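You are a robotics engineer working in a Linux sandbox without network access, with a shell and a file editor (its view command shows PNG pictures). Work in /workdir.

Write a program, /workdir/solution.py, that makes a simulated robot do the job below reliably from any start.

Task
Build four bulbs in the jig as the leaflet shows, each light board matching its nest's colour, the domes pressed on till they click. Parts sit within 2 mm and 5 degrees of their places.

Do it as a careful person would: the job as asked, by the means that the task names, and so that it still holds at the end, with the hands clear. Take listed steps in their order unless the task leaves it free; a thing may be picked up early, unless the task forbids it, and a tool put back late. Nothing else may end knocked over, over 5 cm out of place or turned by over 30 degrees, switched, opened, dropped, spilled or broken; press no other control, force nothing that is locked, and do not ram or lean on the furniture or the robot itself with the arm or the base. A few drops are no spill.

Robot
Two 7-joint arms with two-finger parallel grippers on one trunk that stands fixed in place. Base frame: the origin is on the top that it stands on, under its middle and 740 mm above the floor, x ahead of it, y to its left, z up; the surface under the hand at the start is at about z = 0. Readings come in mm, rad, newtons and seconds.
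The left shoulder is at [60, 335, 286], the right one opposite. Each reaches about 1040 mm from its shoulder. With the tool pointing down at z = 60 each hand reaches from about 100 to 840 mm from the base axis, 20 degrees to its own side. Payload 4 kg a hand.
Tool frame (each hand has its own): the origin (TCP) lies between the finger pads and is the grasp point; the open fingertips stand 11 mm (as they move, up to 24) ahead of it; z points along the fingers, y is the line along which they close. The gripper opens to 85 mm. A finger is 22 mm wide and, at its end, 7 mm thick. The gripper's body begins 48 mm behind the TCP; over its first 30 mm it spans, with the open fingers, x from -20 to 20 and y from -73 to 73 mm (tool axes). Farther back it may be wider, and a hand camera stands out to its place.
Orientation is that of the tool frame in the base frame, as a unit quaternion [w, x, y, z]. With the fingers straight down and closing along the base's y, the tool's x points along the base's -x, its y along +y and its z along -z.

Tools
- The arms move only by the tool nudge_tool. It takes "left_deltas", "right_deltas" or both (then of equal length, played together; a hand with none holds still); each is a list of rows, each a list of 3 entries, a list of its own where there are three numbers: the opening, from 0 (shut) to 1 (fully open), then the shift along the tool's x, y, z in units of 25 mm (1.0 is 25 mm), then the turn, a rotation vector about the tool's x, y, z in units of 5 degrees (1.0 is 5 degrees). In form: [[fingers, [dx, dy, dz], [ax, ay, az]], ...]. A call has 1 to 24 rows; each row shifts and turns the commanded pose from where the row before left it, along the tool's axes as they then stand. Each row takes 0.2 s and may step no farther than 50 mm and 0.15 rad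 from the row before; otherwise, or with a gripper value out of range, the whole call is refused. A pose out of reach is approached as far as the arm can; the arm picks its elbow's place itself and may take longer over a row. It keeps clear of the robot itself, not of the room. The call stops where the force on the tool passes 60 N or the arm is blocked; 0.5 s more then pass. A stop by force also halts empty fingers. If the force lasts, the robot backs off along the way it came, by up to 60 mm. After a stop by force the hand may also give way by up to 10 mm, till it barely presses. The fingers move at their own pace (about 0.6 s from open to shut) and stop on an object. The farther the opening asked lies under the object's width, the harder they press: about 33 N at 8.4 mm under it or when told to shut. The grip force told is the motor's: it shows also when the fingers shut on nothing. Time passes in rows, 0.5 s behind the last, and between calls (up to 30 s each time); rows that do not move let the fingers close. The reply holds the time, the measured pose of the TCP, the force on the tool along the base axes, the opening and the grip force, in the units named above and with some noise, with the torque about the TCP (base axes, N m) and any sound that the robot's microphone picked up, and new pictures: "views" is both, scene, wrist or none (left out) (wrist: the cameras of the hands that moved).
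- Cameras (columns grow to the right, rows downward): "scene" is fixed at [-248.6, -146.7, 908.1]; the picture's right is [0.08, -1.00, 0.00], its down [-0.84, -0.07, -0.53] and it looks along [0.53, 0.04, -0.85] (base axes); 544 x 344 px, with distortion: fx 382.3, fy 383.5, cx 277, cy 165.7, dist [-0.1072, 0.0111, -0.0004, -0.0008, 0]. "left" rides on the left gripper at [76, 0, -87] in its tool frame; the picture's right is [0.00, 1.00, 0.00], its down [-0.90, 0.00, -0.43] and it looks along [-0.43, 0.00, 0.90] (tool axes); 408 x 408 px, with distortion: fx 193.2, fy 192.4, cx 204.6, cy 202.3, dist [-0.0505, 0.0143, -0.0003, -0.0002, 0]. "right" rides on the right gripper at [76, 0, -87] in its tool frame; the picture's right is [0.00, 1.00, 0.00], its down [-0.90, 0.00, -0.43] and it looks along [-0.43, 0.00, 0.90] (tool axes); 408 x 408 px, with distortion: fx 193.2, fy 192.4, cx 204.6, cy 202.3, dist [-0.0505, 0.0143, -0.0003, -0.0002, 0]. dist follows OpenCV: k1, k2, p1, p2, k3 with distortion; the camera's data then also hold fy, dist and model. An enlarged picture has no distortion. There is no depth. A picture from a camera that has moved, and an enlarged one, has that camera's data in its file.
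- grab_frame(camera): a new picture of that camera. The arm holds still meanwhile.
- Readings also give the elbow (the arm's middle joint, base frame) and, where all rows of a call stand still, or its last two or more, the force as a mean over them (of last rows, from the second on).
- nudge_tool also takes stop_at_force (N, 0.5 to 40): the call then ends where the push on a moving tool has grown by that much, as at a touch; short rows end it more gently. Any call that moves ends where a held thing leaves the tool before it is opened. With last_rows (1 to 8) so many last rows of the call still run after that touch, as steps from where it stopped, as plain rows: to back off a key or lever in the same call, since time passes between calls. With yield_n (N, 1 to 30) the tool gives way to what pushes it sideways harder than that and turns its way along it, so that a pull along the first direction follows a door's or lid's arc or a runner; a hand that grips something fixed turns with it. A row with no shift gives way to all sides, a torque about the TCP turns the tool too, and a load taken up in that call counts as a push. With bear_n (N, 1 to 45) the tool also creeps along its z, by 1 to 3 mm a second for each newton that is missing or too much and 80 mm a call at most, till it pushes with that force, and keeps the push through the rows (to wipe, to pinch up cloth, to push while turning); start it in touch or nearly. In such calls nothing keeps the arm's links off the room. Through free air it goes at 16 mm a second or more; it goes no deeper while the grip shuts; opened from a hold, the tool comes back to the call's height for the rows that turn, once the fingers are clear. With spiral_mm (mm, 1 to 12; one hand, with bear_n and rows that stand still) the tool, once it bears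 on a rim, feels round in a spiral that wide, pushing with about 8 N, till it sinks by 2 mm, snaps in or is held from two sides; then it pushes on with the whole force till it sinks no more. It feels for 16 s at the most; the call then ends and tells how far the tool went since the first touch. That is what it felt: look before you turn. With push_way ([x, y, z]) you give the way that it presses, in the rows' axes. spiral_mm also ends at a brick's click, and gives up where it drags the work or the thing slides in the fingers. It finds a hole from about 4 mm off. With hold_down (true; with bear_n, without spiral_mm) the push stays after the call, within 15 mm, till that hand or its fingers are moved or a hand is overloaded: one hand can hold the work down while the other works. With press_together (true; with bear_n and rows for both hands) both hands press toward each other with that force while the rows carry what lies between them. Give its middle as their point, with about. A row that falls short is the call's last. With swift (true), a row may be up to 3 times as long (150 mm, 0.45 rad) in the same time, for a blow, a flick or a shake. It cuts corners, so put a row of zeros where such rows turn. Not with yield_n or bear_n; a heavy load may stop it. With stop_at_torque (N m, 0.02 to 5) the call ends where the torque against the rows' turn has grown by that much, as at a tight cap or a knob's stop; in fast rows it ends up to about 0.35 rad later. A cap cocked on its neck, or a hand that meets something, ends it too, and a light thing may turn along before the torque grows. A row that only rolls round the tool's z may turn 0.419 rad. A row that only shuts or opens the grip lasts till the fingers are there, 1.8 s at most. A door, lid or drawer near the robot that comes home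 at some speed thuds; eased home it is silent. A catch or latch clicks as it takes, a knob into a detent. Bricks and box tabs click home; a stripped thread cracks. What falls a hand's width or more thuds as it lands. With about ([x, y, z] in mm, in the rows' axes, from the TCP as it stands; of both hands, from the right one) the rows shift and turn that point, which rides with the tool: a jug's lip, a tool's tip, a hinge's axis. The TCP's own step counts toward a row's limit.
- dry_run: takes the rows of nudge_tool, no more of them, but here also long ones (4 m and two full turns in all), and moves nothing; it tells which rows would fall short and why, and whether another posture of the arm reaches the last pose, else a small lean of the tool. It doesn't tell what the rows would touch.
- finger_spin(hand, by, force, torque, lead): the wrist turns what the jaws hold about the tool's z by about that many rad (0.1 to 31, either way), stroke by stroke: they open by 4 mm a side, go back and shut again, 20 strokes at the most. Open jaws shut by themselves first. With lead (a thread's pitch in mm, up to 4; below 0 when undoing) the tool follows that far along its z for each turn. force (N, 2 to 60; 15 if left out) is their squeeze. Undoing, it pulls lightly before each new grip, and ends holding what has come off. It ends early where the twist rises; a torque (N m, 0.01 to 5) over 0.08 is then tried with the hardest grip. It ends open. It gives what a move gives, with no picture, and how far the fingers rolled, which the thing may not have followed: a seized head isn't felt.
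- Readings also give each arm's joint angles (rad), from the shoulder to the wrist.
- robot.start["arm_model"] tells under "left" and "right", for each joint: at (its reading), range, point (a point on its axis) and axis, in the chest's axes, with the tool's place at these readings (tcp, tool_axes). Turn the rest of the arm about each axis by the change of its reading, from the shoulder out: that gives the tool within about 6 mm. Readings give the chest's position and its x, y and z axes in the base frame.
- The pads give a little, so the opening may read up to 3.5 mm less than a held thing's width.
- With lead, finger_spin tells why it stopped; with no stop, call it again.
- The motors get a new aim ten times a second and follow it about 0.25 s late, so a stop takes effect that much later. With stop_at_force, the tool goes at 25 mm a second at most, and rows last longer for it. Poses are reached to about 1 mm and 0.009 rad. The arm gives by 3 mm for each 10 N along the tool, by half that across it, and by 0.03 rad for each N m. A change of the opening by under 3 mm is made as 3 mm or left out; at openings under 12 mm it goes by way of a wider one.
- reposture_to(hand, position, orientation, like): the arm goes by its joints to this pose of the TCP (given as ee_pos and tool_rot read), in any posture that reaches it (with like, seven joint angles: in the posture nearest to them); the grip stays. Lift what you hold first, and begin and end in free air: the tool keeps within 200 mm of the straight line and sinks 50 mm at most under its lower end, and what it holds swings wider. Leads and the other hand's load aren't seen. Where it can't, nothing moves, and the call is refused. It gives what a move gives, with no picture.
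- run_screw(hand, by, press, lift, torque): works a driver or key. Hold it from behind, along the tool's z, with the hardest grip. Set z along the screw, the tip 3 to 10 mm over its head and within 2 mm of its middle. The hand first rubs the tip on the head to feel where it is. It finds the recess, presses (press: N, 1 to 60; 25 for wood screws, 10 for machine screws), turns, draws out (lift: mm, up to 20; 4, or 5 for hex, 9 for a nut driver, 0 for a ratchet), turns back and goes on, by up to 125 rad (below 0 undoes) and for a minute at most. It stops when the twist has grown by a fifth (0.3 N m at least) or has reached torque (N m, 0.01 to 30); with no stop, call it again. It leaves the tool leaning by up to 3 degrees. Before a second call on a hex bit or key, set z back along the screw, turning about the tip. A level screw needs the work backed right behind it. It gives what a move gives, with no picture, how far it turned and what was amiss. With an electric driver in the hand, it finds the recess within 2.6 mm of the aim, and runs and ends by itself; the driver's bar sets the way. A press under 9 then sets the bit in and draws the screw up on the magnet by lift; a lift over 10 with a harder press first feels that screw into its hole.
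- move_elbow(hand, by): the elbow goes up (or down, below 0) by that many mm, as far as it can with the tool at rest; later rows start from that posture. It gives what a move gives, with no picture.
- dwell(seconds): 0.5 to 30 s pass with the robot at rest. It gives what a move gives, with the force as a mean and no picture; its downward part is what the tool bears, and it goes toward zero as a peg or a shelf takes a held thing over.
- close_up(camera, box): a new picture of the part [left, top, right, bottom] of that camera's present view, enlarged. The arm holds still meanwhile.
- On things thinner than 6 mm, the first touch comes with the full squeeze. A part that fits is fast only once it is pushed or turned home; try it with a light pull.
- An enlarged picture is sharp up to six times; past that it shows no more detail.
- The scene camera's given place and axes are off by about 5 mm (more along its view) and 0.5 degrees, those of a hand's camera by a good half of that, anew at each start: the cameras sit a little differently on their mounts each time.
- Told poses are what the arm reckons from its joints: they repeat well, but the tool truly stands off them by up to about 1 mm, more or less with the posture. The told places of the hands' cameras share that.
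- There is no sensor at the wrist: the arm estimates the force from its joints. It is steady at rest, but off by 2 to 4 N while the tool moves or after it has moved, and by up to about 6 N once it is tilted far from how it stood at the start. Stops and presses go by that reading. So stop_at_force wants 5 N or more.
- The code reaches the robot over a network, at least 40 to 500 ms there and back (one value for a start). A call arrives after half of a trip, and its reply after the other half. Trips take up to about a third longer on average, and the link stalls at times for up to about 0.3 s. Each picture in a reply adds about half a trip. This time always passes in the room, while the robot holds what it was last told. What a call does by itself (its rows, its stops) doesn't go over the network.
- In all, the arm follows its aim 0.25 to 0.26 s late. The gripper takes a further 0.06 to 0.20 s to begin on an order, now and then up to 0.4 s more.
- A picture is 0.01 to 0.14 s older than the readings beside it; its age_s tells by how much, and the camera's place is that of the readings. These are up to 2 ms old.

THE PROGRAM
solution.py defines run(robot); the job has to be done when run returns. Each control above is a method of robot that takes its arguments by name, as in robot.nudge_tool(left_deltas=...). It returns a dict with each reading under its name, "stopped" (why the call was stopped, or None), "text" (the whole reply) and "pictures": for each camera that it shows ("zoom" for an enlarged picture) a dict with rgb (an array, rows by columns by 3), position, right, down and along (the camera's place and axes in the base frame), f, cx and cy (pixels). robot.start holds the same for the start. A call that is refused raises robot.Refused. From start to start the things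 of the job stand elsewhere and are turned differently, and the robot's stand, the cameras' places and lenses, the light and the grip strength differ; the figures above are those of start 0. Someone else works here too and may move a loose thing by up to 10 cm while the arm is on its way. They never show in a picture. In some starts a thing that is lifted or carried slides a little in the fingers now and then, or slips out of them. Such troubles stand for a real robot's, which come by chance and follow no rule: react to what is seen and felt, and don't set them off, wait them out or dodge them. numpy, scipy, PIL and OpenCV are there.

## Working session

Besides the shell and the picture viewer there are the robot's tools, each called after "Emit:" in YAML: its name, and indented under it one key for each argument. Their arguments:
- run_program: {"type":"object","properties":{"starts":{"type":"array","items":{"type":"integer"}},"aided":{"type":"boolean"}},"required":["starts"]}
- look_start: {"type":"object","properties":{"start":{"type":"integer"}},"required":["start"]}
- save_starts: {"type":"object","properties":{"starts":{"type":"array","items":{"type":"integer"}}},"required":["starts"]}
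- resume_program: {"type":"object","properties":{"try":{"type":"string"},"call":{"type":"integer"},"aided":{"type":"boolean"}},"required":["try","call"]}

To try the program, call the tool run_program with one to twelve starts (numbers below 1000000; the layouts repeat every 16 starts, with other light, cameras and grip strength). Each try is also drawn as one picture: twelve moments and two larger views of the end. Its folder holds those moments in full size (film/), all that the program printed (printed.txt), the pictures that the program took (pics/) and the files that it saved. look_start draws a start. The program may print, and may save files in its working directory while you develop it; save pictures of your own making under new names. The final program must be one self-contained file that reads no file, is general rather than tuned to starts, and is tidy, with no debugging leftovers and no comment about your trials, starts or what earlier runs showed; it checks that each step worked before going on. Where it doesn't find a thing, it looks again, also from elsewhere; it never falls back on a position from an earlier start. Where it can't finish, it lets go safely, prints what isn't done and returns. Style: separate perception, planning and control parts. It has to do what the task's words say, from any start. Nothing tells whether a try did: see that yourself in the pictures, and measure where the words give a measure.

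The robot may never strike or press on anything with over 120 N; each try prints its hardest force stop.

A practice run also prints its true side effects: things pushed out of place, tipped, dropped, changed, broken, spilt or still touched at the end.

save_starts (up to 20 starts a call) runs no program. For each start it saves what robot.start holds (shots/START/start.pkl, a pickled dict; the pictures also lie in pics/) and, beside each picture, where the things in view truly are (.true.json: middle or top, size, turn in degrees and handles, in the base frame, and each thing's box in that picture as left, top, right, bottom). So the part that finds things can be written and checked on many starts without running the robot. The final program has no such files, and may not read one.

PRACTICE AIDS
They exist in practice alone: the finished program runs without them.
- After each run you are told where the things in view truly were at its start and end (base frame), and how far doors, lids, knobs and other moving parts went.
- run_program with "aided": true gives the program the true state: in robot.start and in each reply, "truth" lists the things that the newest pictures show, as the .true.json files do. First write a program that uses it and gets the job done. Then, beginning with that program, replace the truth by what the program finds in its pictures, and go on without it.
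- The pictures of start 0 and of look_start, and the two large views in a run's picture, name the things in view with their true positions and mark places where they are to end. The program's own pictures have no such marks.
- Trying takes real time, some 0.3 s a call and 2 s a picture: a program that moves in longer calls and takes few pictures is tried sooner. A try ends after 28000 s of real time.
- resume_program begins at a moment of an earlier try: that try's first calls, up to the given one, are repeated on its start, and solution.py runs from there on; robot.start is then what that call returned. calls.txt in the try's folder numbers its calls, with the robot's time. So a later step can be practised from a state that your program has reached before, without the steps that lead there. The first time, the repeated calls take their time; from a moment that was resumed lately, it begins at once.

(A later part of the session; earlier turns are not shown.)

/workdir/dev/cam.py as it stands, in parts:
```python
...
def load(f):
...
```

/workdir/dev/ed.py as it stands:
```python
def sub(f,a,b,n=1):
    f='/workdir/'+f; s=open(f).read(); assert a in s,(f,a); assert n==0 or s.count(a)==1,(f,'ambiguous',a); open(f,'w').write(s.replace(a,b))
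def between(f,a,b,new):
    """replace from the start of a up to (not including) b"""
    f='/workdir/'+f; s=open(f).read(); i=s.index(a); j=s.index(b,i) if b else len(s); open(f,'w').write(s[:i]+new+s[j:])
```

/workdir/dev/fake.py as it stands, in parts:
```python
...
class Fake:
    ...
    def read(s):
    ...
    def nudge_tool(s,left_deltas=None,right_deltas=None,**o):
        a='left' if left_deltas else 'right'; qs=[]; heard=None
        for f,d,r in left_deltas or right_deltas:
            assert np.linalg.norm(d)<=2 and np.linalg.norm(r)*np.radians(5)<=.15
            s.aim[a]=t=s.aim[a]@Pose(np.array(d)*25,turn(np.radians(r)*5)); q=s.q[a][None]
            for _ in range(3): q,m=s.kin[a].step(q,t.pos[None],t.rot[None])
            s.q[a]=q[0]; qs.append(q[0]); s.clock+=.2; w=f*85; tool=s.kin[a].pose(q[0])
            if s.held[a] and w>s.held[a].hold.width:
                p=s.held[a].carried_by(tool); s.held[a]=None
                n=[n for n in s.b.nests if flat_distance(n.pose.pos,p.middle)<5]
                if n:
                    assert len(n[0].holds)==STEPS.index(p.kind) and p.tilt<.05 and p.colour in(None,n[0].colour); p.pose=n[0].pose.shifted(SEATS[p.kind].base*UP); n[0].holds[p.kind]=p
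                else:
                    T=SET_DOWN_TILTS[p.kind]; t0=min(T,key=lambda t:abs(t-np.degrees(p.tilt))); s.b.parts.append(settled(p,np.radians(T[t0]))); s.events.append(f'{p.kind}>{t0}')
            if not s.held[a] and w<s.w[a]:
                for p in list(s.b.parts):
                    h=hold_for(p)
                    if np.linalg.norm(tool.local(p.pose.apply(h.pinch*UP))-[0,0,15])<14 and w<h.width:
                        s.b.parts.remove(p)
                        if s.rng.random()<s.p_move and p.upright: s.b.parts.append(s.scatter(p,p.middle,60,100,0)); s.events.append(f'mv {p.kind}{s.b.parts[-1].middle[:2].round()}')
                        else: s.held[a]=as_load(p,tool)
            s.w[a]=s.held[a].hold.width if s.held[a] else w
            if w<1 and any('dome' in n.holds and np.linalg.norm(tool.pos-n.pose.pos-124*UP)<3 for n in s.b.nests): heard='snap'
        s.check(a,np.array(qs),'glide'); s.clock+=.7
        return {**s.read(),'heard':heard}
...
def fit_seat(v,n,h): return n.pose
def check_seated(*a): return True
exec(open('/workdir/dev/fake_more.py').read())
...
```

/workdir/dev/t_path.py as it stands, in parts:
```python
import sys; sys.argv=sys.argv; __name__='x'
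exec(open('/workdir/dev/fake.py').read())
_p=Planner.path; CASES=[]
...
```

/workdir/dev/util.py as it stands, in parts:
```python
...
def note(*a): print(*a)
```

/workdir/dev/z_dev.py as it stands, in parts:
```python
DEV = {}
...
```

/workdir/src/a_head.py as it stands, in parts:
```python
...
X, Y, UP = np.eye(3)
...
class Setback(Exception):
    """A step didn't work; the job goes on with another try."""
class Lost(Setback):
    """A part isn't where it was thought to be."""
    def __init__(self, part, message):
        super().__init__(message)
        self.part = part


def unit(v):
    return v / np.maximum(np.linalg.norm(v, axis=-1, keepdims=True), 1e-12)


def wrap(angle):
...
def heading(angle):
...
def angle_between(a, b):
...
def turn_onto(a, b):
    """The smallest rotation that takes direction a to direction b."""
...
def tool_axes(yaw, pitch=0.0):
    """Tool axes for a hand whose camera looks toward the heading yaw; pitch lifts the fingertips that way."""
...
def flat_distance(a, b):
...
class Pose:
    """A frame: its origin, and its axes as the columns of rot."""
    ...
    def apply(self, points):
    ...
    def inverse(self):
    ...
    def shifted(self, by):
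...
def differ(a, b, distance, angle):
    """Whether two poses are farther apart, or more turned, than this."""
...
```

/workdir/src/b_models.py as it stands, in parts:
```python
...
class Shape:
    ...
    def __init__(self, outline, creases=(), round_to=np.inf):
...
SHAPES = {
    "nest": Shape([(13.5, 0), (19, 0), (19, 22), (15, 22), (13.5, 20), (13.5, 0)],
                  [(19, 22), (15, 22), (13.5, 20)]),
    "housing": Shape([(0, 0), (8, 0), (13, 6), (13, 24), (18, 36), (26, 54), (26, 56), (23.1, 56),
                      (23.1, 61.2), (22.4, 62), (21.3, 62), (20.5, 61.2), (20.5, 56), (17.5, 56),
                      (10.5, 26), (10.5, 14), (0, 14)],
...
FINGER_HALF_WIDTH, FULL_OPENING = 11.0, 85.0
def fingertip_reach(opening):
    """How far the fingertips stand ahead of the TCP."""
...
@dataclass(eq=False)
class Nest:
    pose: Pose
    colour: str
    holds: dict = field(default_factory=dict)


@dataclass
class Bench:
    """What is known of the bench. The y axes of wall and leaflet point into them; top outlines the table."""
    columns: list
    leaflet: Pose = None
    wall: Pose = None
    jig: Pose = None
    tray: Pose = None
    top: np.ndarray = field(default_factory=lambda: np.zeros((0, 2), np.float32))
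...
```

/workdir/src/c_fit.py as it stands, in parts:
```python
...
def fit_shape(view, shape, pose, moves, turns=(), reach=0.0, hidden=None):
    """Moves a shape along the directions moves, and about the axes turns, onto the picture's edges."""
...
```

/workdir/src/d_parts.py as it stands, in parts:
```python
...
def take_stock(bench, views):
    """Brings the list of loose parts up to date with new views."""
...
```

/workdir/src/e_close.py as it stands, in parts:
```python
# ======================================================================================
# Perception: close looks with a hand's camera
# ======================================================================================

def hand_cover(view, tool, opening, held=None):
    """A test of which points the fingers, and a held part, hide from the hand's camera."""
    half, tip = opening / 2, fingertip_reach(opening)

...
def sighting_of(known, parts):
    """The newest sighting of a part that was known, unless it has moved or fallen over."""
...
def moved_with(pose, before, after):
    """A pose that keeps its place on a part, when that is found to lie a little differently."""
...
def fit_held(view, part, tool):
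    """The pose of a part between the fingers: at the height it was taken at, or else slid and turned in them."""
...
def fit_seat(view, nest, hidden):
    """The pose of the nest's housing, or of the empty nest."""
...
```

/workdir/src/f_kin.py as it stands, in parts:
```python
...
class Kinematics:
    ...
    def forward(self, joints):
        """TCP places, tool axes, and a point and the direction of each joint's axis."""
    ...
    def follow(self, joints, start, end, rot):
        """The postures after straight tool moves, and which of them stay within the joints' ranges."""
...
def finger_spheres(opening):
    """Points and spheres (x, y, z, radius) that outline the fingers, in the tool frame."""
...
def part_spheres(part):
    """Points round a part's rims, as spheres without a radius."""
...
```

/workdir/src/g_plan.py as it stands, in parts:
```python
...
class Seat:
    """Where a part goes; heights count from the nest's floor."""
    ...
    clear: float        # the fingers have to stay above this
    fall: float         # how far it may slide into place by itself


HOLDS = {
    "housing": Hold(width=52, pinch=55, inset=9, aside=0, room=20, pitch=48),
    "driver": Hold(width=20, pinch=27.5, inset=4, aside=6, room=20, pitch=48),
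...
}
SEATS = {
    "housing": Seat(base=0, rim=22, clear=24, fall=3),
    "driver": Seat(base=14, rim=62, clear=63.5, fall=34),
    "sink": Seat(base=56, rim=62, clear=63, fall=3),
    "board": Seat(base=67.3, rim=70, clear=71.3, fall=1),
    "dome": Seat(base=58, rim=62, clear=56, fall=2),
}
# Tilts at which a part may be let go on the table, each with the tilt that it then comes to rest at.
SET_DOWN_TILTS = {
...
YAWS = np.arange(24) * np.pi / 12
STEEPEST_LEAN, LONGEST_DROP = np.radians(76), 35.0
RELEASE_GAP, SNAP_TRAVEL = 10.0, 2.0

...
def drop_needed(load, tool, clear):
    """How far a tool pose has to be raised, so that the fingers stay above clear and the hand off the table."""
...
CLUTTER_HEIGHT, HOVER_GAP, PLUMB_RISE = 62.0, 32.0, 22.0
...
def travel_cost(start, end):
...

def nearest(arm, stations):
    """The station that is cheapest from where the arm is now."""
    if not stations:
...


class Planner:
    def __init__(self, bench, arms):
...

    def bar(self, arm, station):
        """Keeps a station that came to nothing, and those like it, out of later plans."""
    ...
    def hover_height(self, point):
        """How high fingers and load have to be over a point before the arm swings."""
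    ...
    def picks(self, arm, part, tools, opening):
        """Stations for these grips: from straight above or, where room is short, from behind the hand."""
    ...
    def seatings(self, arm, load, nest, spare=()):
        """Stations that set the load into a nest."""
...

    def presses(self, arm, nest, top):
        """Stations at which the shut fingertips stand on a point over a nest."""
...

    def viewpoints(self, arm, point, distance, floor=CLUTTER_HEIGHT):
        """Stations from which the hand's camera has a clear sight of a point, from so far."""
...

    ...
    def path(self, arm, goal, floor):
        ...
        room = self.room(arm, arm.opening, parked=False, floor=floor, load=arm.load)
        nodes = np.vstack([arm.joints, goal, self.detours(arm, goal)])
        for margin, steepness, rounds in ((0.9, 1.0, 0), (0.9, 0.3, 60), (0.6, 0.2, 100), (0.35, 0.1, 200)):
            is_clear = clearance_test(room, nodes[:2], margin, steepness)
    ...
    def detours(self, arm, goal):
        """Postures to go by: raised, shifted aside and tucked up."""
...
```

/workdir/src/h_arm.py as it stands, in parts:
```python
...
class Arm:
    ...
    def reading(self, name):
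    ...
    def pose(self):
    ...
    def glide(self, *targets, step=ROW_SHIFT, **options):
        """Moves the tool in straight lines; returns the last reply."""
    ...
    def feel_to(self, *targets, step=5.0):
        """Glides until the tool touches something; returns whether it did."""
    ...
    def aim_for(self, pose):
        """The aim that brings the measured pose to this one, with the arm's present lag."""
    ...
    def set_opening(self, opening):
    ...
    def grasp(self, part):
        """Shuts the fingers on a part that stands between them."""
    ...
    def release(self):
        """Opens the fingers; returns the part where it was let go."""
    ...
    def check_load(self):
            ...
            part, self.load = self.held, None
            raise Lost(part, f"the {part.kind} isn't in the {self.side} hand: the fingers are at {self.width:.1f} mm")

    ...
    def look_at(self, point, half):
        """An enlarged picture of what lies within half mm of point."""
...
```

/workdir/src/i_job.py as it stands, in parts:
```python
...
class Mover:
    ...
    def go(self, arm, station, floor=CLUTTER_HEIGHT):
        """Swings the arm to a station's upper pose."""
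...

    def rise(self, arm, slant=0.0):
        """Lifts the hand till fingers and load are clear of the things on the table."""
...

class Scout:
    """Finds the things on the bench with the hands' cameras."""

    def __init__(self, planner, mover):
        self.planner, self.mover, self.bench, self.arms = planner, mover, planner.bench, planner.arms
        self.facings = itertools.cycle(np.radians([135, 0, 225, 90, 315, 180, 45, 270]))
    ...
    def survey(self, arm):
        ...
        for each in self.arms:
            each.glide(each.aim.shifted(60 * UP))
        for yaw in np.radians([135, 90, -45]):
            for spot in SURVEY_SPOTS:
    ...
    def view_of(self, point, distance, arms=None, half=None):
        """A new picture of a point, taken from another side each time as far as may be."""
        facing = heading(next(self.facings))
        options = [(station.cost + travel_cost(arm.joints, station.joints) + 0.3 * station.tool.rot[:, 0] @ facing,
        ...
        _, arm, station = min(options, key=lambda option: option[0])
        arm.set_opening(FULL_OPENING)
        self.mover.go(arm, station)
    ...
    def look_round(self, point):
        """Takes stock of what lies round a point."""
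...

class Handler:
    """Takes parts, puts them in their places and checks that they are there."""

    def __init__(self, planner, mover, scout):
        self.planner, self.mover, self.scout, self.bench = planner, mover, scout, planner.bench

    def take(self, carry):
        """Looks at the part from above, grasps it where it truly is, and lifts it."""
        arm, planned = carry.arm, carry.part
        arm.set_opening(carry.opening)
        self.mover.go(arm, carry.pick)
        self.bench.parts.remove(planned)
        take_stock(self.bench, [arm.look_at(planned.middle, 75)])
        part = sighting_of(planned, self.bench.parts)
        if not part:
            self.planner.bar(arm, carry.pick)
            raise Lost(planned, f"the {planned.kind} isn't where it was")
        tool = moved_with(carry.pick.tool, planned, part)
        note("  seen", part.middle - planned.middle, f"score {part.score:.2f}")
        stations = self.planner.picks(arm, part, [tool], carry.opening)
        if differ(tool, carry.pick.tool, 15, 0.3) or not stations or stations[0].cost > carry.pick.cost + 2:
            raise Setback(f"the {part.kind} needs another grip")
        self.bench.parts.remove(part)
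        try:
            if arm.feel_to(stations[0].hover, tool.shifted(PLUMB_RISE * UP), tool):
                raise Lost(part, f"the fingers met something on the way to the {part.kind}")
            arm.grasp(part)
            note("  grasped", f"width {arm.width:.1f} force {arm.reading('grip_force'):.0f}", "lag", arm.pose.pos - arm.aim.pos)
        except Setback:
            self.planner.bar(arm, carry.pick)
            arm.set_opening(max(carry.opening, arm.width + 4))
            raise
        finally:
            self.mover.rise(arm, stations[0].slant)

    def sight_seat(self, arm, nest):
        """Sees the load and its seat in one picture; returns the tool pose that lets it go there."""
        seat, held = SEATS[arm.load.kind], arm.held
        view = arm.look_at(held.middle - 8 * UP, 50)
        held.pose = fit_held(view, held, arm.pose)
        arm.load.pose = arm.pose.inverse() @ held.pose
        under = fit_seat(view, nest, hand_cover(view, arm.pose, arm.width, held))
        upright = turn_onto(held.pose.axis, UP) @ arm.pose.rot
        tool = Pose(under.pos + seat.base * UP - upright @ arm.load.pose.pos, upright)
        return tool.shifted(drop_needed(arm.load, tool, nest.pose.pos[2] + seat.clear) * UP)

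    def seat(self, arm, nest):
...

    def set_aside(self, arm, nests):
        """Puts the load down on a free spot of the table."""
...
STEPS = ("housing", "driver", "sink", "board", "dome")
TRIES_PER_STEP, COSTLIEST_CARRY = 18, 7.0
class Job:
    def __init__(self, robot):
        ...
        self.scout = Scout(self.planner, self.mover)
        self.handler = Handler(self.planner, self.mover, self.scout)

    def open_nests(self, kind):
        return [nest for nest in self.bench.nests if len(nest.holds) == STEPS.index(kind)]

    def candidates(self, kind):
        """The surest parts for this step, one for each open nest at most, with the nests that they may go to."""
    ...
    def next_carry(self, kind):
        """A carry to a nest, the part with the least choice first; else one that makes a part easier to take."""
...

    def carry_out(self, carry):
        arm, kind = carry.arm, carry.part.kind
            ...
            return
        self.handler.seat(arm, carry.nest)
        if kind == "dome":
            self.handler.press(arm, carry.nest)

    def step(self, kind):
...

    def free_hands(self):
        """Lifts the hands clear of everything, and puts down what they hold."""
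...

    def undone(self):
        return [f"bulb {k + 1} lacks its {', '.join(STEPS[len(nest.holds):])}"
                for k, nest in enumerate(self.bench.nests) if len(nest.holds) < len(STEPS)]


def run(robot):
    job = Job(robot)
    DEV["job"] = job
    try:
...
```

```bash
cd /workdir && cat >> src/e_close.py <<'EOF'
def shows_seated(view, part):
    """Whether the view plainly shows a part in its place; if so, that is brought up to date."""
    fit = fit_shape(view, SHAPES[part.kind], part.pose, (X, Y), reach=3, hidden=view.cover)
    seated = fit.support > PLAIN_SUPPORT[part.kind] and flat_distance(fit.pose.pos, part.pose.pos) < 1.6
    note("  placed", seated, fit.pose.pos - part.pose.pos, f"sup {fit.support:.2f}")
    if seated:
        part.pose = fit.pose
    return seated


EOF
python3 - <<'EOF'
exec(open('dev/ed.py').read())
sub('src/e_close.py','''# ======================================================================================

def hand_cover(''','''# ======================================================================================

# The share of its edges that shows a part to be seated; a driver lies too deep for that, and a dome has to click.
PLAIN_SUPPORT = {"housing": 0.5, "sink": 0.6, "board": 0.52}


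def hand_cover(''')
sub('src/g_plan.py','''    fall: float         # how far it may slide into place by itself
''','''    fall: float         # how far it may slide into place by itself
    slack: float        # how high it may catch on the way in, and yet be let go
    top: float          # where the fingertips meet it once it is in place
    spread: float = 0   # their opening for that
''')
between('src/g_plan.py','SEATS = {','# Tilts at which a part may be let go','''SEATS = {
    "housing": Seat(base=0, rim=22, clear=24, fall=3, slack=6, top=62, spread=36),
    "driver": Seat(base=14, rim=62, clear=63.5, fall=34, slack=10, top=54),
    "sink": Seat(base=56, rim=62, clear=63, fall=3, slack=3.4, top=67),
    "board": Seat(base=67.3, rim=70, clear=71.3, fall=1, slack=2, top=80.2),
    "dome": Seat(base=58, rim=62, clear=56, fall=2, slack=3.2, top=100.5),
}
''')
sub('src/g_plan.py','RELEASE_GAP, SNAP_TRAVEL = 10.0, 2.0','RELEASE_GAP = 10.0')
between('src/g_plan.py','    def presses(','    def viewpoints(','''    def presses(self, arm, nest, part):
        """Stations at which the fingertips stand on a part that is in its place."""
        seat = SEATS[part.kind]
        top = part.pose.pos + (seat.top - seat.base) * UP
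        tools = [Pose(top + fingertip_reach(seat.spread) * UP, tool_axes(yaw)) for yaw in YAWS]
        room = self.room(arm, seat.spread, spare=nest.holds.values())
        return self.stations(arm, room, tools, self.hover_height(top) - top[2])

''')
sub('src/g_plan.py','''        nodes = np.vstack([arm.joints, goal, self.detours(arm, goal)])
''','''        start = np.clip(arm.joints, *(arm.kinematics.limits + [0.04, -0.04]).T)
        nodes = np.vstack([start, goal, self.detours(arm, goal)])
''')
between('src/i_job.py','    def rise(','class Scout','''    def lift(self, arm, height, slant=0.0):
        """Raises the hand, plumb at first, by as much of this height as its joints allow."""
        shifts = np.linspace(1, 0, 5)[:, None] * (height * UP + slant)
        pos, rot = arm.kinematics.forward(np.tile(arm.joints, (5, 1)))[:2]
        reached = arm.kinematics.follow(np.tile(arm.joints, (5, 1)), pos, pos + shifts, rot)[1]
        shift = shifts[reached.argmax()]
        arm.glide(arm.aim.shifted(min(shift[2], PLUMB_RISE) * UP), arm.aim.shifted(shift), step=15)

    def rise(self, arm, slant=0.0):
        """Lifts the hand till fingers and load are clear of the things on the table."""
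        spheres = np.vstack([finger_spheres(arm.opening)] + ([part_spheres(arm.load)] if arm.load else []))
        height = self.planner.hover_height(arm.pose.pos) - arm.pose.apply(spheres[:, :3])[:, 2].min()
        if height > 3:
            self.lift(arm, height, slant)


''')
sub('src/i_job.py',"            each.glide(each.aim.shifted(60 * UP))\n","            self.mover.lift(each, 60)\n")
between('src/i_job.py','    def take(self','    def set_aside(','''    def take(self, carry):
        """Looks at the part from above, and grasps it where it truly is."""
        arm, planned = carry.arm, carry.part
        arm.set_opening(carry.opening)
        self.mover.go(arm, carry.pick)
        self.bench.parts.remove(planned)
        take_stock(self.bench, [arm.look_at(planned.middle, 75)])
        part = sighting_of(planned, self.bench.parts)
        if not part:
            self.planner.bar(arm, carry.pick)
            raise Lost(planned, f"the {planned.kind} isn't where it was")
        tool = moved_with(carry.pick.tool, planned, part)
        note("  seen", part.middle - planned.middle, f"score {part.score:.2f}")
        stations = self.planner.picks(arm, part, [tool], carry.opening)
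        if differ(tool, carry.pick.tool, 15, 0.3) or not stations or stations[0].cost > carry.pick.cost + 2:
            raise Setback(f"the {part.kind} needs another grip")
        self.bench.parts.remove(part)
        self.pick_up(replace(carry, part=part, pick=replace(stations[0], joints=carry.pick.joints)))

    def pick_up(self, carry):
        """Comes down on the part from above its station, grasps it and lifts it."""
        arm, part, tool = carry.arm, carry.part, carry.pick.tool
        try:
            if arm.feel_to(carry.pick.hover, tool.shifted(PLUMB_RISE * UP), tool):
                raise Lost(part, f"the fingers met something on the way to the {part.kind}")
            arm.grasp(part)
            note("  grasped", f"width {arm.width:.1f} force {arm.reading('grip_force'):.0f}", "lag", arm.pose.pos - arm.aim.pos)
        except Setback:
            self.planner.bar(arm, carry.pick)
            arm.set_opening(max(carry.opening, arm.width + 4))
            raise
        finally:
            self.mover.rise(arm, carry.pick.slant)

    def sight_seat(self, arm, nest):
        """Sees the load and its seat in one picture; returns the seat, and the tool pose that lets the load go."""
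        seat, held = SEATS[arm.load.kind], arm.held
        view = arm.look_at(held.middle - 8 * UP, 50)
        held.pose = fit_held(view, held, arm.pose)
        arm.load.pose = arm.pose.inverse() @ held.pose
        place = fit_seat(view, nest, hand_cover(view, arm.pose, arm.width, held)).shifted(seat.base * UP)
        upright = turn_onto(held.pose.axis, UP) @ arm.pose.rot
        tool = Pose(place.pos - upright @ arm.load.pose.pos, upright)
        return place, tool.shifted(drop_needed(arm.load, tool, nest.pose.pos[2] + seat.clear) * UP)

    def insert(self, arm, nest):
        """Lowers the load into its seat, and lets it go; returns the part as it should then sit."""
        kind, seat = arm.load.kind, SEATS[arm.load.kind]
        self.mover.go(arm, nearest(arm, self.planner.seatings(arm, arm.load, nest)))
        rim = nest.pose.pos[2] + seat.rim
        for _ in range(3):
            if arm.feel_to(arm.aim.shifted((rim + 14 - arm.held.pose.pos[2]) * UP)):
                raise Setback(f"the {kind} met something over its nest")
            place, tool = self.sight_seat(arm, nest)
            ready = tool.shifted(max(3, rim + 5 - (tool @ arm.load.pose).pos[2]) * UP)
            arm.feel_to(arm.aim_for(ready))
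            touched = arm.feel_to(arm.aim_for(ready.shifted(-2.5 * UP)), arm.aim_for(tool.shifted(-0.7 * UP)), step=2.5)
            note("  down", "touched", touched, "end", arm.pose.pos - tool.pos, "F", arm.reading("force"))
            if arm.pose.pos[2] - tool.pos[2] < seat.slack:
                part = replace(arm.release(), pose=place)
                self.mover.rise(arm)
                return part
        raise Setback(f"the {kind} doesn't go into its seat")

    def confirm(self, arm, nest, part):
        """Makes sure that a part sits in its place: by eye where that is plain, else by pressing it home."""
        nest.holds[part.kind] = part
        if part.kind in PLAIN_SUPPORT and shows_seated(arm.look_at(part.middle, 48), part) and not DEV.get("press"):
            return
        try:
            proud = self.press(arm, nest, part)
            if proud < -FIT_TOLERANCE - 1.5:
                raise Lost(part, f"the {part.kind} isn't in its seat")
        except Setback:
            del nest.holds[part.kind]
            raise
        if proud > FIT_TOLERANCE:
            del nest.holds[part.kind]
            self.take_off(replace(part, pose=part.pose.shifted(proud / 2 * UP)))

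    def press(self, arm, nest, part):
        """Presses a part home with the fingertips, a dome till it clicks; returns how far it then stands proud."""
        def proud():
            return arm.pose.pos[2] - station.tool.pos[2]

        arm.set_opening(SEATS[part.kind].spread)
        station = nearest(arm, self.planner.presses(arm, nest, part))
        self.mover.go(arm, station)
        arm.feel_to(station.tool.shifted(8 * UP)) or arm.feel_to(station.tool.shifted(-7 * UP), step=2.5)
        resting, clicked = arm.reading("force")[2], False
        first = proud()
        for _ in range(12):
            push = arm.reading("force")[2] - resting
            if clicked or push > HARDEST_PUSH or proud() < (-2 if part.kind == "dome" else FIT_TOLERANCE):
                break
            clicked = bool(arm.glide(arm.aim.shifted(-2 * UP)).get("heard"))
        height = proud()
        note("  press", part.kind, f"first {first:.1f} last {height:.1f} clicked {clicked} push {arm.reading('force')[2] - resting:.0f}")
        self.mover.rise(arm)
        return 0.0 if clicked and abs(height) < 2 else height

    def take_off(self, part):
        """Lifts a part that sits crooked off its nest, and puts it on the table for another try."""
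        carries = self.planner.carries(part, [None]) if part.kind != "driver" else []
        if not carries:
            raise Setback(f"the {part.kind} sits crooked, and can't be taken off")
        arm = carries[0].arm
        arm.set_opening(carries[0].opening)
        self.mover.go(arm, carries[0].pick)
        self.pick_up(carries[0])
        raise Setback(f"the {part.kind} sat crooked")

''')
sub('src/i_job.py','''class Handler:''','''FIT_TOLERANCE, HARDEST_PUSH = 1.3, 32.0


class Handler:''')
sub('src/i_job.py','''        self.handler.seat(arm, carry.nest)
        if kind == "dome":
            self.handler.press(arm, carry.nest)
''','''        self.handler.confirm(arm, carry.nest, self.handler.insert(arm, carry.nest))
''')
EOF
cat > /tmp/t.py <<'EOF'
exec(open('/workdir/dev/util.py').read())
O=pickle.load(open('/tmp/odd.pkl','rb')); print(len(O)); print(O[0])
EOF
OMP_NUM_THREADS=1 python3 /tmp/t.py; cat dev/t_odd.py; sed -n '/pic 4[6-9]$/,+3p' runs/018_start64/log.txt | cut -c1-260 | head -30
```

```text
69
(48, 18, 'dome', 'flip', [])
exec(open('/workdir/dev/rp.py').read())
# collects close pictures of dropped parts
OUT=[]
for s in (48,50,53,55,56,58,60,63):
    R=recs(f'017_{s}'); log=open(f'/workdir/runs/017_start{s}/log.txt').read().split('\n')
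    for i,l in enumerate(log):
        if ' DROP ' in l:
            n=int(log[i-1].split()[-1]); kind=l.split()[2]; new=eval(l[l.rindex('] [')+2:] if '] [(' not in l else l[l.index('] [(')+2:])
            OUT.append((s,n,kind,l.split()[3],new))
pickle.dump(OUT,open('/tmp/odd.pkl','wb'))
for want in ('sink','board','dome','driver'):
    print(want,[(s,n,m[0],[t for c,t in new][:1]) for s,n,k,m,new in OUT if k==want])
479   pic 46
479   held [-1.8  0.3 -0. ] tilt 0.0 sup 0.59; [-0.9  0.6 -1.1] tilt -0.4 sup 0.79;
479   seat [-0.5  0.1  0. ] sup 0.60 n 232
482   down touched False end [ 0.1 -0.5 -1. ] F [ 0.7 -0.7  3. ]
484   pic 47
484   placed [ 0.3 -0.6  0. ] tilt [0. 0.] sup 0.90; [ 0.3 -0.7  0.1] tilt [0.3 0.5] sup 0.92;
484 sink [ 387.6 -325.8    7. ] tilt 0 right 2 cost 0.2 lean 0 slant 0
489   pic 48
504   pic 49
504   held [-0.1 -0.2 -0. ] tilt 0.0 sup 0.72; [-0.1 -0.1 -0. ] tilt -0.6 sup 0.80;
504   seat [0.1 0.3 0. ] sup 0.59 n 223
507   down touched False end [-0.1 -0.  -0.4] F [-0.3 -0.9  1.8]
```

```bash
cd /workdir && python3 - <<'EOF'
exec(open('dev/ed.py').read())
sub('src/b_models.py','''class Nest:
    pose: Pose
    colour: str
    holds: dict = field(default_factory=dict)
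''','''class Nest:
    """A nest, the parts that it holds by their kinds, and the last of them while that is yet to be checked."""
    pose: Pose
    colour: str
    holds: dict = field(default_factory=dict)
    unchecked: Part = None

    def put(self, part):
        self.holds[part.kind] = self.unchecked = part

    def strike_off(self):
        del self.holds[self.unchecked.kind]
        self.unchecked = None
''')
between('src/i_job.py','    def insert(self','    def set_aside(','''    def insert(self, arm, nest):
        """Lowers the load into its seat, and lets it go."""
        kind, seat = arm.load.kind, SEATS[arm.load.kind]
        self.mover.go(arm, nearest(arm, self.planner.seatings(arm, arm.load, nest)))
        rim = nest.pose.pos[2] + seat.rim
        for _ in range(3):
            if arm.feel_to(arm.aim.shifted((rim + 14 - arm.held.pose.pos[2]) * UP)):
                raise Setback(f"the {kind} met something over its nest")
            place, tool = self.sight_seat(arm, nest)
            ready = tool.shifted(max(3, rim + 5 - (tool @ arm.load.pose).pos[2]) * UP)
            arm.feel_to(arm.aim_for(ready))
            arm.feel_to(arm.aim_for(ready.shifted(-2.5 * UP)), arm.aim_for(tool.shifted(-0.7 * UP)), step=2.5)
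            note("  down", "end", arm.pose.pos - tool.pos, "F", arm.reading("force"))
            if arm.pose.pos[2] - tool.pos[2] < seat.slack:
                nest.put(replace(arm.release(), pose=place))
                self.mover.rise(arm)
                if kind in PLAIN_SUPPORT and shows_seated(arm.look_at(nest.unchecked.middle, 48), nest.unchecked) and not DEV.get("press"):
                    nest.unchecked = None
                return
        raise Setback(f"the {kind} doesn't go into its seat")

    def press_home(self, nest):
        """Presses the nest's last part home, which also tells whether it is there and sits straight."""
        part = nest.unchecked
        proud = self.press(*best_of(self.arms, lambda arm: self.planner.presses(arm, nest, part)), part.kind)
        if proud < -2 * FIT_TOLERANCE:
            nest.strike_off()
            raise Lost(part, f"the {part.kind} isn't in its seat")
        if proud > FIT_TOLERANCE:
            self.take_off(nest, proud)
            raise Setback(f"the {part.kind} sat crooked")
        nest.unchecked = None

    def press(self, arm, station, kind):
        """Presses with the fingertips, on a dome till it clicks; returns how far the part then stands proud."""
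        def proud():
            return arm.pose.pos[2] - station.tool.pos[2]

        arm.set_opening(SEATS[kind].spread)
        self.mover.go(arm, station)
        if not arm.feel_to(station.tool.shifted(8 * UP)):
            arm.feel_to(station.tool.shifted(-7 * UP), step=2.5)
        resting, clicked = arm.reading("force")[2], False
        first = proud()
        for _ in range(12):
            push = arm.reading("force")[2] - resting
            if clicked or push > HARDEST_PUSH or proud() < (-2 if kind == "dome" else FIT_TOLERANCE):
                break
            clicked = bool(arm.glide(arm.aim.shifted(-2 * UP)).get("heard"))
        height = proud()
        note("  press", kind, f"first {first:.1f} last {height:.1f} clicked {clicked} push {arm.reading('force')[2] - resting:.0f}")
        self.mover.rise(arm)
        return 0.0 if clicked and abs(height) < 2 else height

    def take_off(self, nest, proud):
        """Lifts the nest's last part off again; a driver lies too deep for that."""
        part = replace(nest.unchecked, pose=nest.unchecked.pose.shifted(proud / 2 * UP))
        for carry in self.planner.carries(part, [None]) if part.kind != "driver" else []:
            carry.arm.set_opening(carry.opening)
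            self.mover.go(carry.arm, carry.pick)
            self.pick_up(carry)
            nest.strike_off()

''')
sub('src/i_job.py',"self.planner, self.mover, self.scout, self.bench = planner, mover, scout, planner.bench","self.planner, self.mover, self.bench, self.arms = planner, mover, planner.bench, planner.arms")
sub('src/i_job.py',"def __init__(self, planner, mover, scout):","def __init__(self, planner, mover):")
sub('src/i_job.py',"Handler(self.planner, self.mover, self.scout)","Handler(self.planner, self.mover)")
between('src/g_plan.py','def nearest(arm','class Planner','''def best_of(arms, stations_for):
    """The arm, and that one of its stations, which is cheapest from where the arms are now."""
    options = [(arm, station) for arm in arms for station in stations_for(arm)]
    if not options:
        raise Setback("there is no room for the hand there")
    return min(options, key=lambda option: option[1].cost + travel_cost(option[0].joints, option[1].joints))


def nearest(arm, stations):
    return best_of([arm], lambda _: stations)[1]


''')
between('src/i_job.py','        facing = heading(next(self.facings))','        arm.set_opening(FULL_OPENING)','''        def viewpoints(arm):
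            return [replace(station, cost=station.cost + 0.3 * station.tool.rot[:, 0] @ facing)
                    for station in self.planner.viewpoints(arm, point, distance)]

        facing = heading(next(self.facings))
        arm, station = best_of(arms or self.arms, viewpoints)
''')
between('src/i_job.py','    def open_nests(','    def candidates(','''    def open_nests(self, kind):
        return [nest for nest in self.bench.nests if len(nest.holds) == STEPS.index(kind) and not nest.unchecked]

''')
between('src/i_job.py','    def carry_out(','    def free_hands(','''    def supply(self, kind):
        """Takes one more part of this kind to its nest, or on the way there."""
        carry = self.next_carry(kind)
        if not carry:
            self.planner.barred.clear()
            part, _ = self.candidates(kind)[0]
            self.bench.parts.remove(part)
            raise Lost(part, f"there is no way to grasp the {kind} as it seems to lie")
        note(kind, carry.part.middle, f"tilt {np.degrees(carry.part.tilt):.0f}", carry.arm.side, carry.nest and self.bench.nests.index(carry.nest), f"cost {carry.cost:.1f} lean {np.degrees(angle_between(carry.pick.tool.axis, -UP)):.0f} slant {np.linalg.norm(carry.pick.slant):.0f}")
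        self.handler.take(carry)
        if carry.nest:
            self.handler.insert(carry.arm, carry.nest)
        else:
            self.handler.set_aside(carry.arm, self.open_nests(kind))

    def step(self, kind):
        """Gives every nest that is ready for it a part of this kind."""
        self.planner.barred.clear()
        lookouts = self.scout.lookouts(self.bench.jig.pos)
        for _ in range(TRIES_PER_STEP):
            try:
                for nest in self.bench.nests:
                    if nest.unchecked and nest.unchecked.kind == kind:
                        self.handler.press_home(nest)
                while lookouts and len(self.candidates(kind)) < len(self.open_nests(kind)):
                    self.bench.tumbled.add(kind)
                    self.scout.look_round(lookouts.pop(0))
                if not self.candidates(kind):
                    return
                self.supply(kind)
            except Setback as setback:
                note("SETBACK", setback)
                self.free_hands()
                if isinstance(setback, Lost):
                    self.bench.tumbled.add(setback.part.kind)
                    lookouts = self.scout.lookouts(setback.part.middle)
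                    self.scout.look_round(lookouts.pop(0))
                if isinstance(setback, Dropped):
                    self.suspect_nest(setback.part)

    def suspect_nest(self, part):
        """A part that slipped out over a nest may have fallen into it, so that has to be checked."""
        for nest in self.open_nests(part.kind):
            if flat_distance(nest.pose.pos, part.middle) < 30 and part.colour in (None, nest.colour):
                nest.put(replace(part, pose=nest.pose.shifted(SEATS[part.kind].base * UP)))

''')
between('src/i_job.py','    def undone(','def run(','''    def undone(self):
        found = [f"the {nest.unchecked.kind} of bulb {k + 1} isn't home"
                 for k, nest in enumerate(self.bench.nests) if nest.unchecked]
        return found + [f"bulb {k + 1} lacks its {', '.join(STEPS[len(nest.holds):])}"
                        for k, nest in enumerate(self.bench.nests) if len(nest.holds) < len(STEPS)]


''')
sub('src/a_head.py','''        self.part = part

''','''        self.part = part


class Dropped(Lost):
    """The fingers are empty, though they should hold a part."""

''')
sub('src/h_arm.py','raise Lost(part, f"the {part.kind} isn\'t in the {self.side} hand: the fingers are at {self.width:.1f} mm")','raise Dropped(part, f"the {part.kind} isn\'t in the {self.side} hand; the opening is {self.width:.1f} mm")')
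sub('dev/fake.py',"def check_seated(*a): return True","def shows_seated(v,p): return True")
sub('dev/fake.py',"""            if w<1 and any('dome' in n.holds and np.linalg.norm(tool.pos-n.pose.pos-124*UP)<3 for n in s.b.nests): heard='snap'
""","""            if not s.held[a] and o.get('stop_at_force'):
                for n in s.b.nests:
                    k=list(n.holds)[-1:]; top=n.pose.pos+(SEATS[k[0]].top+(k[0]=='dome')*2+fingertip_reach(w))*UP if k else None
                    if k and abs(w-SEATS[k[0]].spread)<1 and flat_distance(tool.pos,top)<3 and tool.pos[2]<top[2]:
                        for _ in range(3): q,m=s.kin[a].step(q,top[None],t.rot[None])
                        s.q[a]=q[0]; s.aim[a]=s.kin[a].pose(q[0]); return {**s.read(),'stopped':'touch'}
            if w<1 and any('dome' in n.holds and np.linalg.norm(tool.pos-n.pose.pos-124*UP)<1 for n in s.b.nests): heard='snap'
""")
EOF
OMP_NUM_THREADS=1 python3 dev/fake.py 0 0 "[77,94,84,2]"
```

```text
77 OK 659s cpu 31 worst (11, 'right fingers swing t256')  
94 OK 706s cpu 44 worst (19, 'right fingers swing t123') housing>74 
84 OK 710s cpu 42 worst (8, 'right fingers swing t175')  
2 OK 674s cpu 38 worst (14, 'left fingers swing t197')  
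```

```bash
cd /workdir && ls -la . src dev | head -100 && wc -l src/* && cat dev/build.sh && cat dev/z_dev.py
```

```text
.:
total 140
drwxr-xr-x  9 agent agent   4096 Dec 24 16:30 .
drwxr-xr-x 22 root  root    4096 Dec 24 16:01 ..
drwxr-xr-x  2 agent agent   4096 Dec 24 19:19 __pycache__
drwxr-xr-x  3 agent agent   4096 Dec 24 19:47 dev
drwxr-xr-x  2 agent agent   4096 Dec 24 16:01 pics
drwxr-xr-x 58 agent agent   4096 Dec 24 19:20 runs
drwxr-xr-x 42 agent agent   4096 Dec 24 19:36 shots
-rw-r--r--  1 agent agent 101212 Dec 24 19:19 solution.py
drwxr-xr-x  2 agent agent   4096 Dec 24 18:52 src
drwxr-xr-x  3 agent agent   4096 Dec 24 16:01 start0

dev:
total 180
drwxr-xr-x 3 agent agent 4096 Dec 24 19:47 .
drwxr-xr-x 9 agent agent 4096 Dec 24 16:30 ..
-rw-r--r-- 1 agent agent 2751 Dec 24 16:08 base.py
-rwxr-xr-x 1 agent agent  237 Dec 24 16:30 build.sh
-rw-r--r-- 1 agent agent  756 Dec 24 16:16 cam.py
-rw-r--r-- 1 agent agent  841 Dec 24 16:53 crops.py
-rw-r--r-- 1 agent agent  239 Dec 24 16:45 data.py
-rw-r--r-- 1 agent agent  369 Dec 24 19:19 ed.py
-rw-r--r-- 1 agent agent 9214 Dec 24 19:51 fake.py
-rw-r--r-- 1 agent agent    0 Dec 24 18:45 fake_more.py
-rw-r--r-- 1 agent agent 2112 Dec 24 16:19 k2.py
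-rw-r--r-- 1 agent agent 1714 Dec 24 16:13 kin.py
-rw-r--r-- 1 agent agent  691 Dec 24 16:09 mont.py
-rw-r--r-- 1 agent agent  705 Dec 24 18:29 pm.py
-rw-r--r-- 1 agent agent 1189 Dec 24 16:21 rect.py
-rw-r--r-- 1 agent agent 1127 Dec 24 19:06 rp.py
drwxr-xr-x 2 agent agent 4096 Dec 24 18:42 src_v1
-rw-r--r-- 1 agent agent 1336 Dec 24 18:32 stats.py
-rw-r--r-- 1 agent agent  709 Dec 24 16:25 t1.py
-rw-r--r-- 1 agent agent 1893 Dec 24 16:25 t2.py
-rw-r--r-- 1 agent agent  960 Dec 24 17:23 t_bench.py
-rw-r--r-- 1 agent agent 1053 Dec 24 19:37 t_held.py
-rw-r--r-- 1 agent agent 2461 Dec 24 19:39 t_held2.py
-rw-r--r-- 1 agent agent 1235 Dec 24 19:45 t_held3.py
-rw-r--r-- 1 agent agent 1528 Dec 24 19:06 t_hover.py
-rw-r--r-- 1 agent agent  508 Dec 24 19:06 t_like.py
-rw-r--r-- 1 agent agent  639 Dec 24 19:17 t_odd.py
-rw-r--r-- 1 agent agent 1723 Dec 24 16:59 t_parts.py
-rw-r--r-- 1 agent agent  751 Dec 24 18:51 t_path.py
-rw-r--r-- 1 agent agent 1914 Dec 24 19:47 t_placed.py
-rw-r--r-- 1 agent agent 3957 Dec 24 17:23 t_plan.py
-rw-r--r-- 1 agent agent 1160 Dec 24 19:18 t_ref.py
-rw-r--r-- 1 agent agent 2270 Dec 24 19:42 t_shape.py
-rw-r--r-- 1 agent agent  314 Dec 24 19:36 t_start.py
-rw-r--r-- 1 agent agent  889 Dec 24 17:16 t_why.py
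-rw-r--r-- 1 agent agent 1070 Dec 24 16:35 truth.py
-rw-r--r-- 1 agent agent  953 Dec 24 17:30 util.py
-rw-r--r-- 1 agent agent  440 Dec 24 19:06 v_hover.py
-rw-r--r-- 1 agent agent 2894 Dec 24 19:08 x_drop.py
-rw-r--r-- 1 agent agent 4396 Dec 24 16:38 x_phys.py
-rw-r--r-- 1 agent agent  735 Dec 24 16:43 x_press.py
-rw-r--r-- 1 agent agent  808 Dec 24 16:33 x_survey.py
-rw-r--r-- 1 agent agent 1601 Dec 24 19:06 z_dev.py

src:
total 132
drwxr-xr-x 2 agent agent  4096 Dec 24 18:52 .
drwxr-xr-x 9 agent agent  4096 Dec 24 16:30 ..
-rw-r--r-- 1 agent agent  3036 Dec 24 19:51 a_head.py
-rw-r--r-- 1 agent agent 11827 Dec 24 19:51 b_models.py
-rw-r--r-- 1 agent agent  9091 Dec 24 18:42 c_fit.py
-rw-r--r-- 1 agent agent  8053 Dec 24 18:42 d_bench.py
-rw-r--r-- 1 agent agent  8936 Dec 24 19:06 d_parts.py
-rw-r--r-- 1 agent agent  6516 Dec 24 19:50 e_close.py
-rw-r--r-- 1 agent agent  8962 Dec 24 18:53 f_kin.py
-rw-r--r-- 1 agent agent 20635 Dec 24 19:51 g_plan.py
-rw-r--r-- 1 agent agent  6774 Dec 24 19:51 h_arm.py
-rw-r--r-- 1 agent agent 20816 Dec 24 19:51 i_job.py
   113 src/a_head.py
   270 src/b_models.py
   179 src/c_fit.py
   161 src/d_bench.py
   174 src/d_parts.py
   125 src/e_close.py
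   172 src/f_kin.py
   412 src/g_plan.py
   149 src/h_arm.py
   401 src/i_job.py
  2156 total
#!/bin/bash
# usage: build.sh [extra files]  -> solution.py
cd /workdir; cat src/*.py "$@" | python3 -c "import sys; sys.stdout.write(sys.stdin.read().rstrip()+'\n')" > solution.py; python3 -m py_compile solution.py && wc -l solution.py


DEV = {}
cv2.setNumThreads(1)
np.set_printoptions(precision=1, suppress=True, linewidth=200)
import time as _time, resource as _res
_T0 = _time.time()


def note(*a):
    job = DEV.get("job")
    line = f"{job.arms[0].readings['clock']:.0f} " + " ".join(str(x) for x in a) if job else ""
    with open("log.txt", "a") as f:
        f.write(line + "\n")
    if job and ("SETBACK" in line or "NO CARRY" in line or a[0] == "end"):
        print(line, f"[real {_time.time() - _T0:.0f}" + (f" cpu {_time.process_time():.0f} MB {_res.getrusage(0).ru_maxrss // 1024}]" if a[0] == "end" else "]"))


import pickle as _pickle
_picture = Arm.picture
_count = [0]


def _logged_picture(self, box):
    view = _picture(self, box)
    _count[0] += 1
    pack = lambda p: p and (p.pos.copy(), p.rot.copy())
    part = lambda p: p and (p.kind, pack(p.pose), p.colour, p.score)
    b = DEV["job"].bench
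    with open("views.pkl", "ab") as f:
        _pickle.dump(dict(n=_count[0], clock=self.readings["clock"], side=self.side, tool=pack(self.pose), width=self.width,
                          correction=pack(self.correction), tint=self.tint, load=part(self.load), told=pack(view.told),
                          parts=[part(p) for p in b.parts], top=b.top, truth=self.readings.get('truth'), tumbled=set(b.tumbled),
                          fixed={n: pack(getattr(b, n)) for n in ("leaflet", "wall", "jig", "tray")},
                          nests=[(pack(n.pose), n.colour, [part(p) for p in n.holds.values()]) for n in b.nests]), f)
    note(f"  pic {_count[0]}")
    return view


Arm.picture = _logged_picture
```

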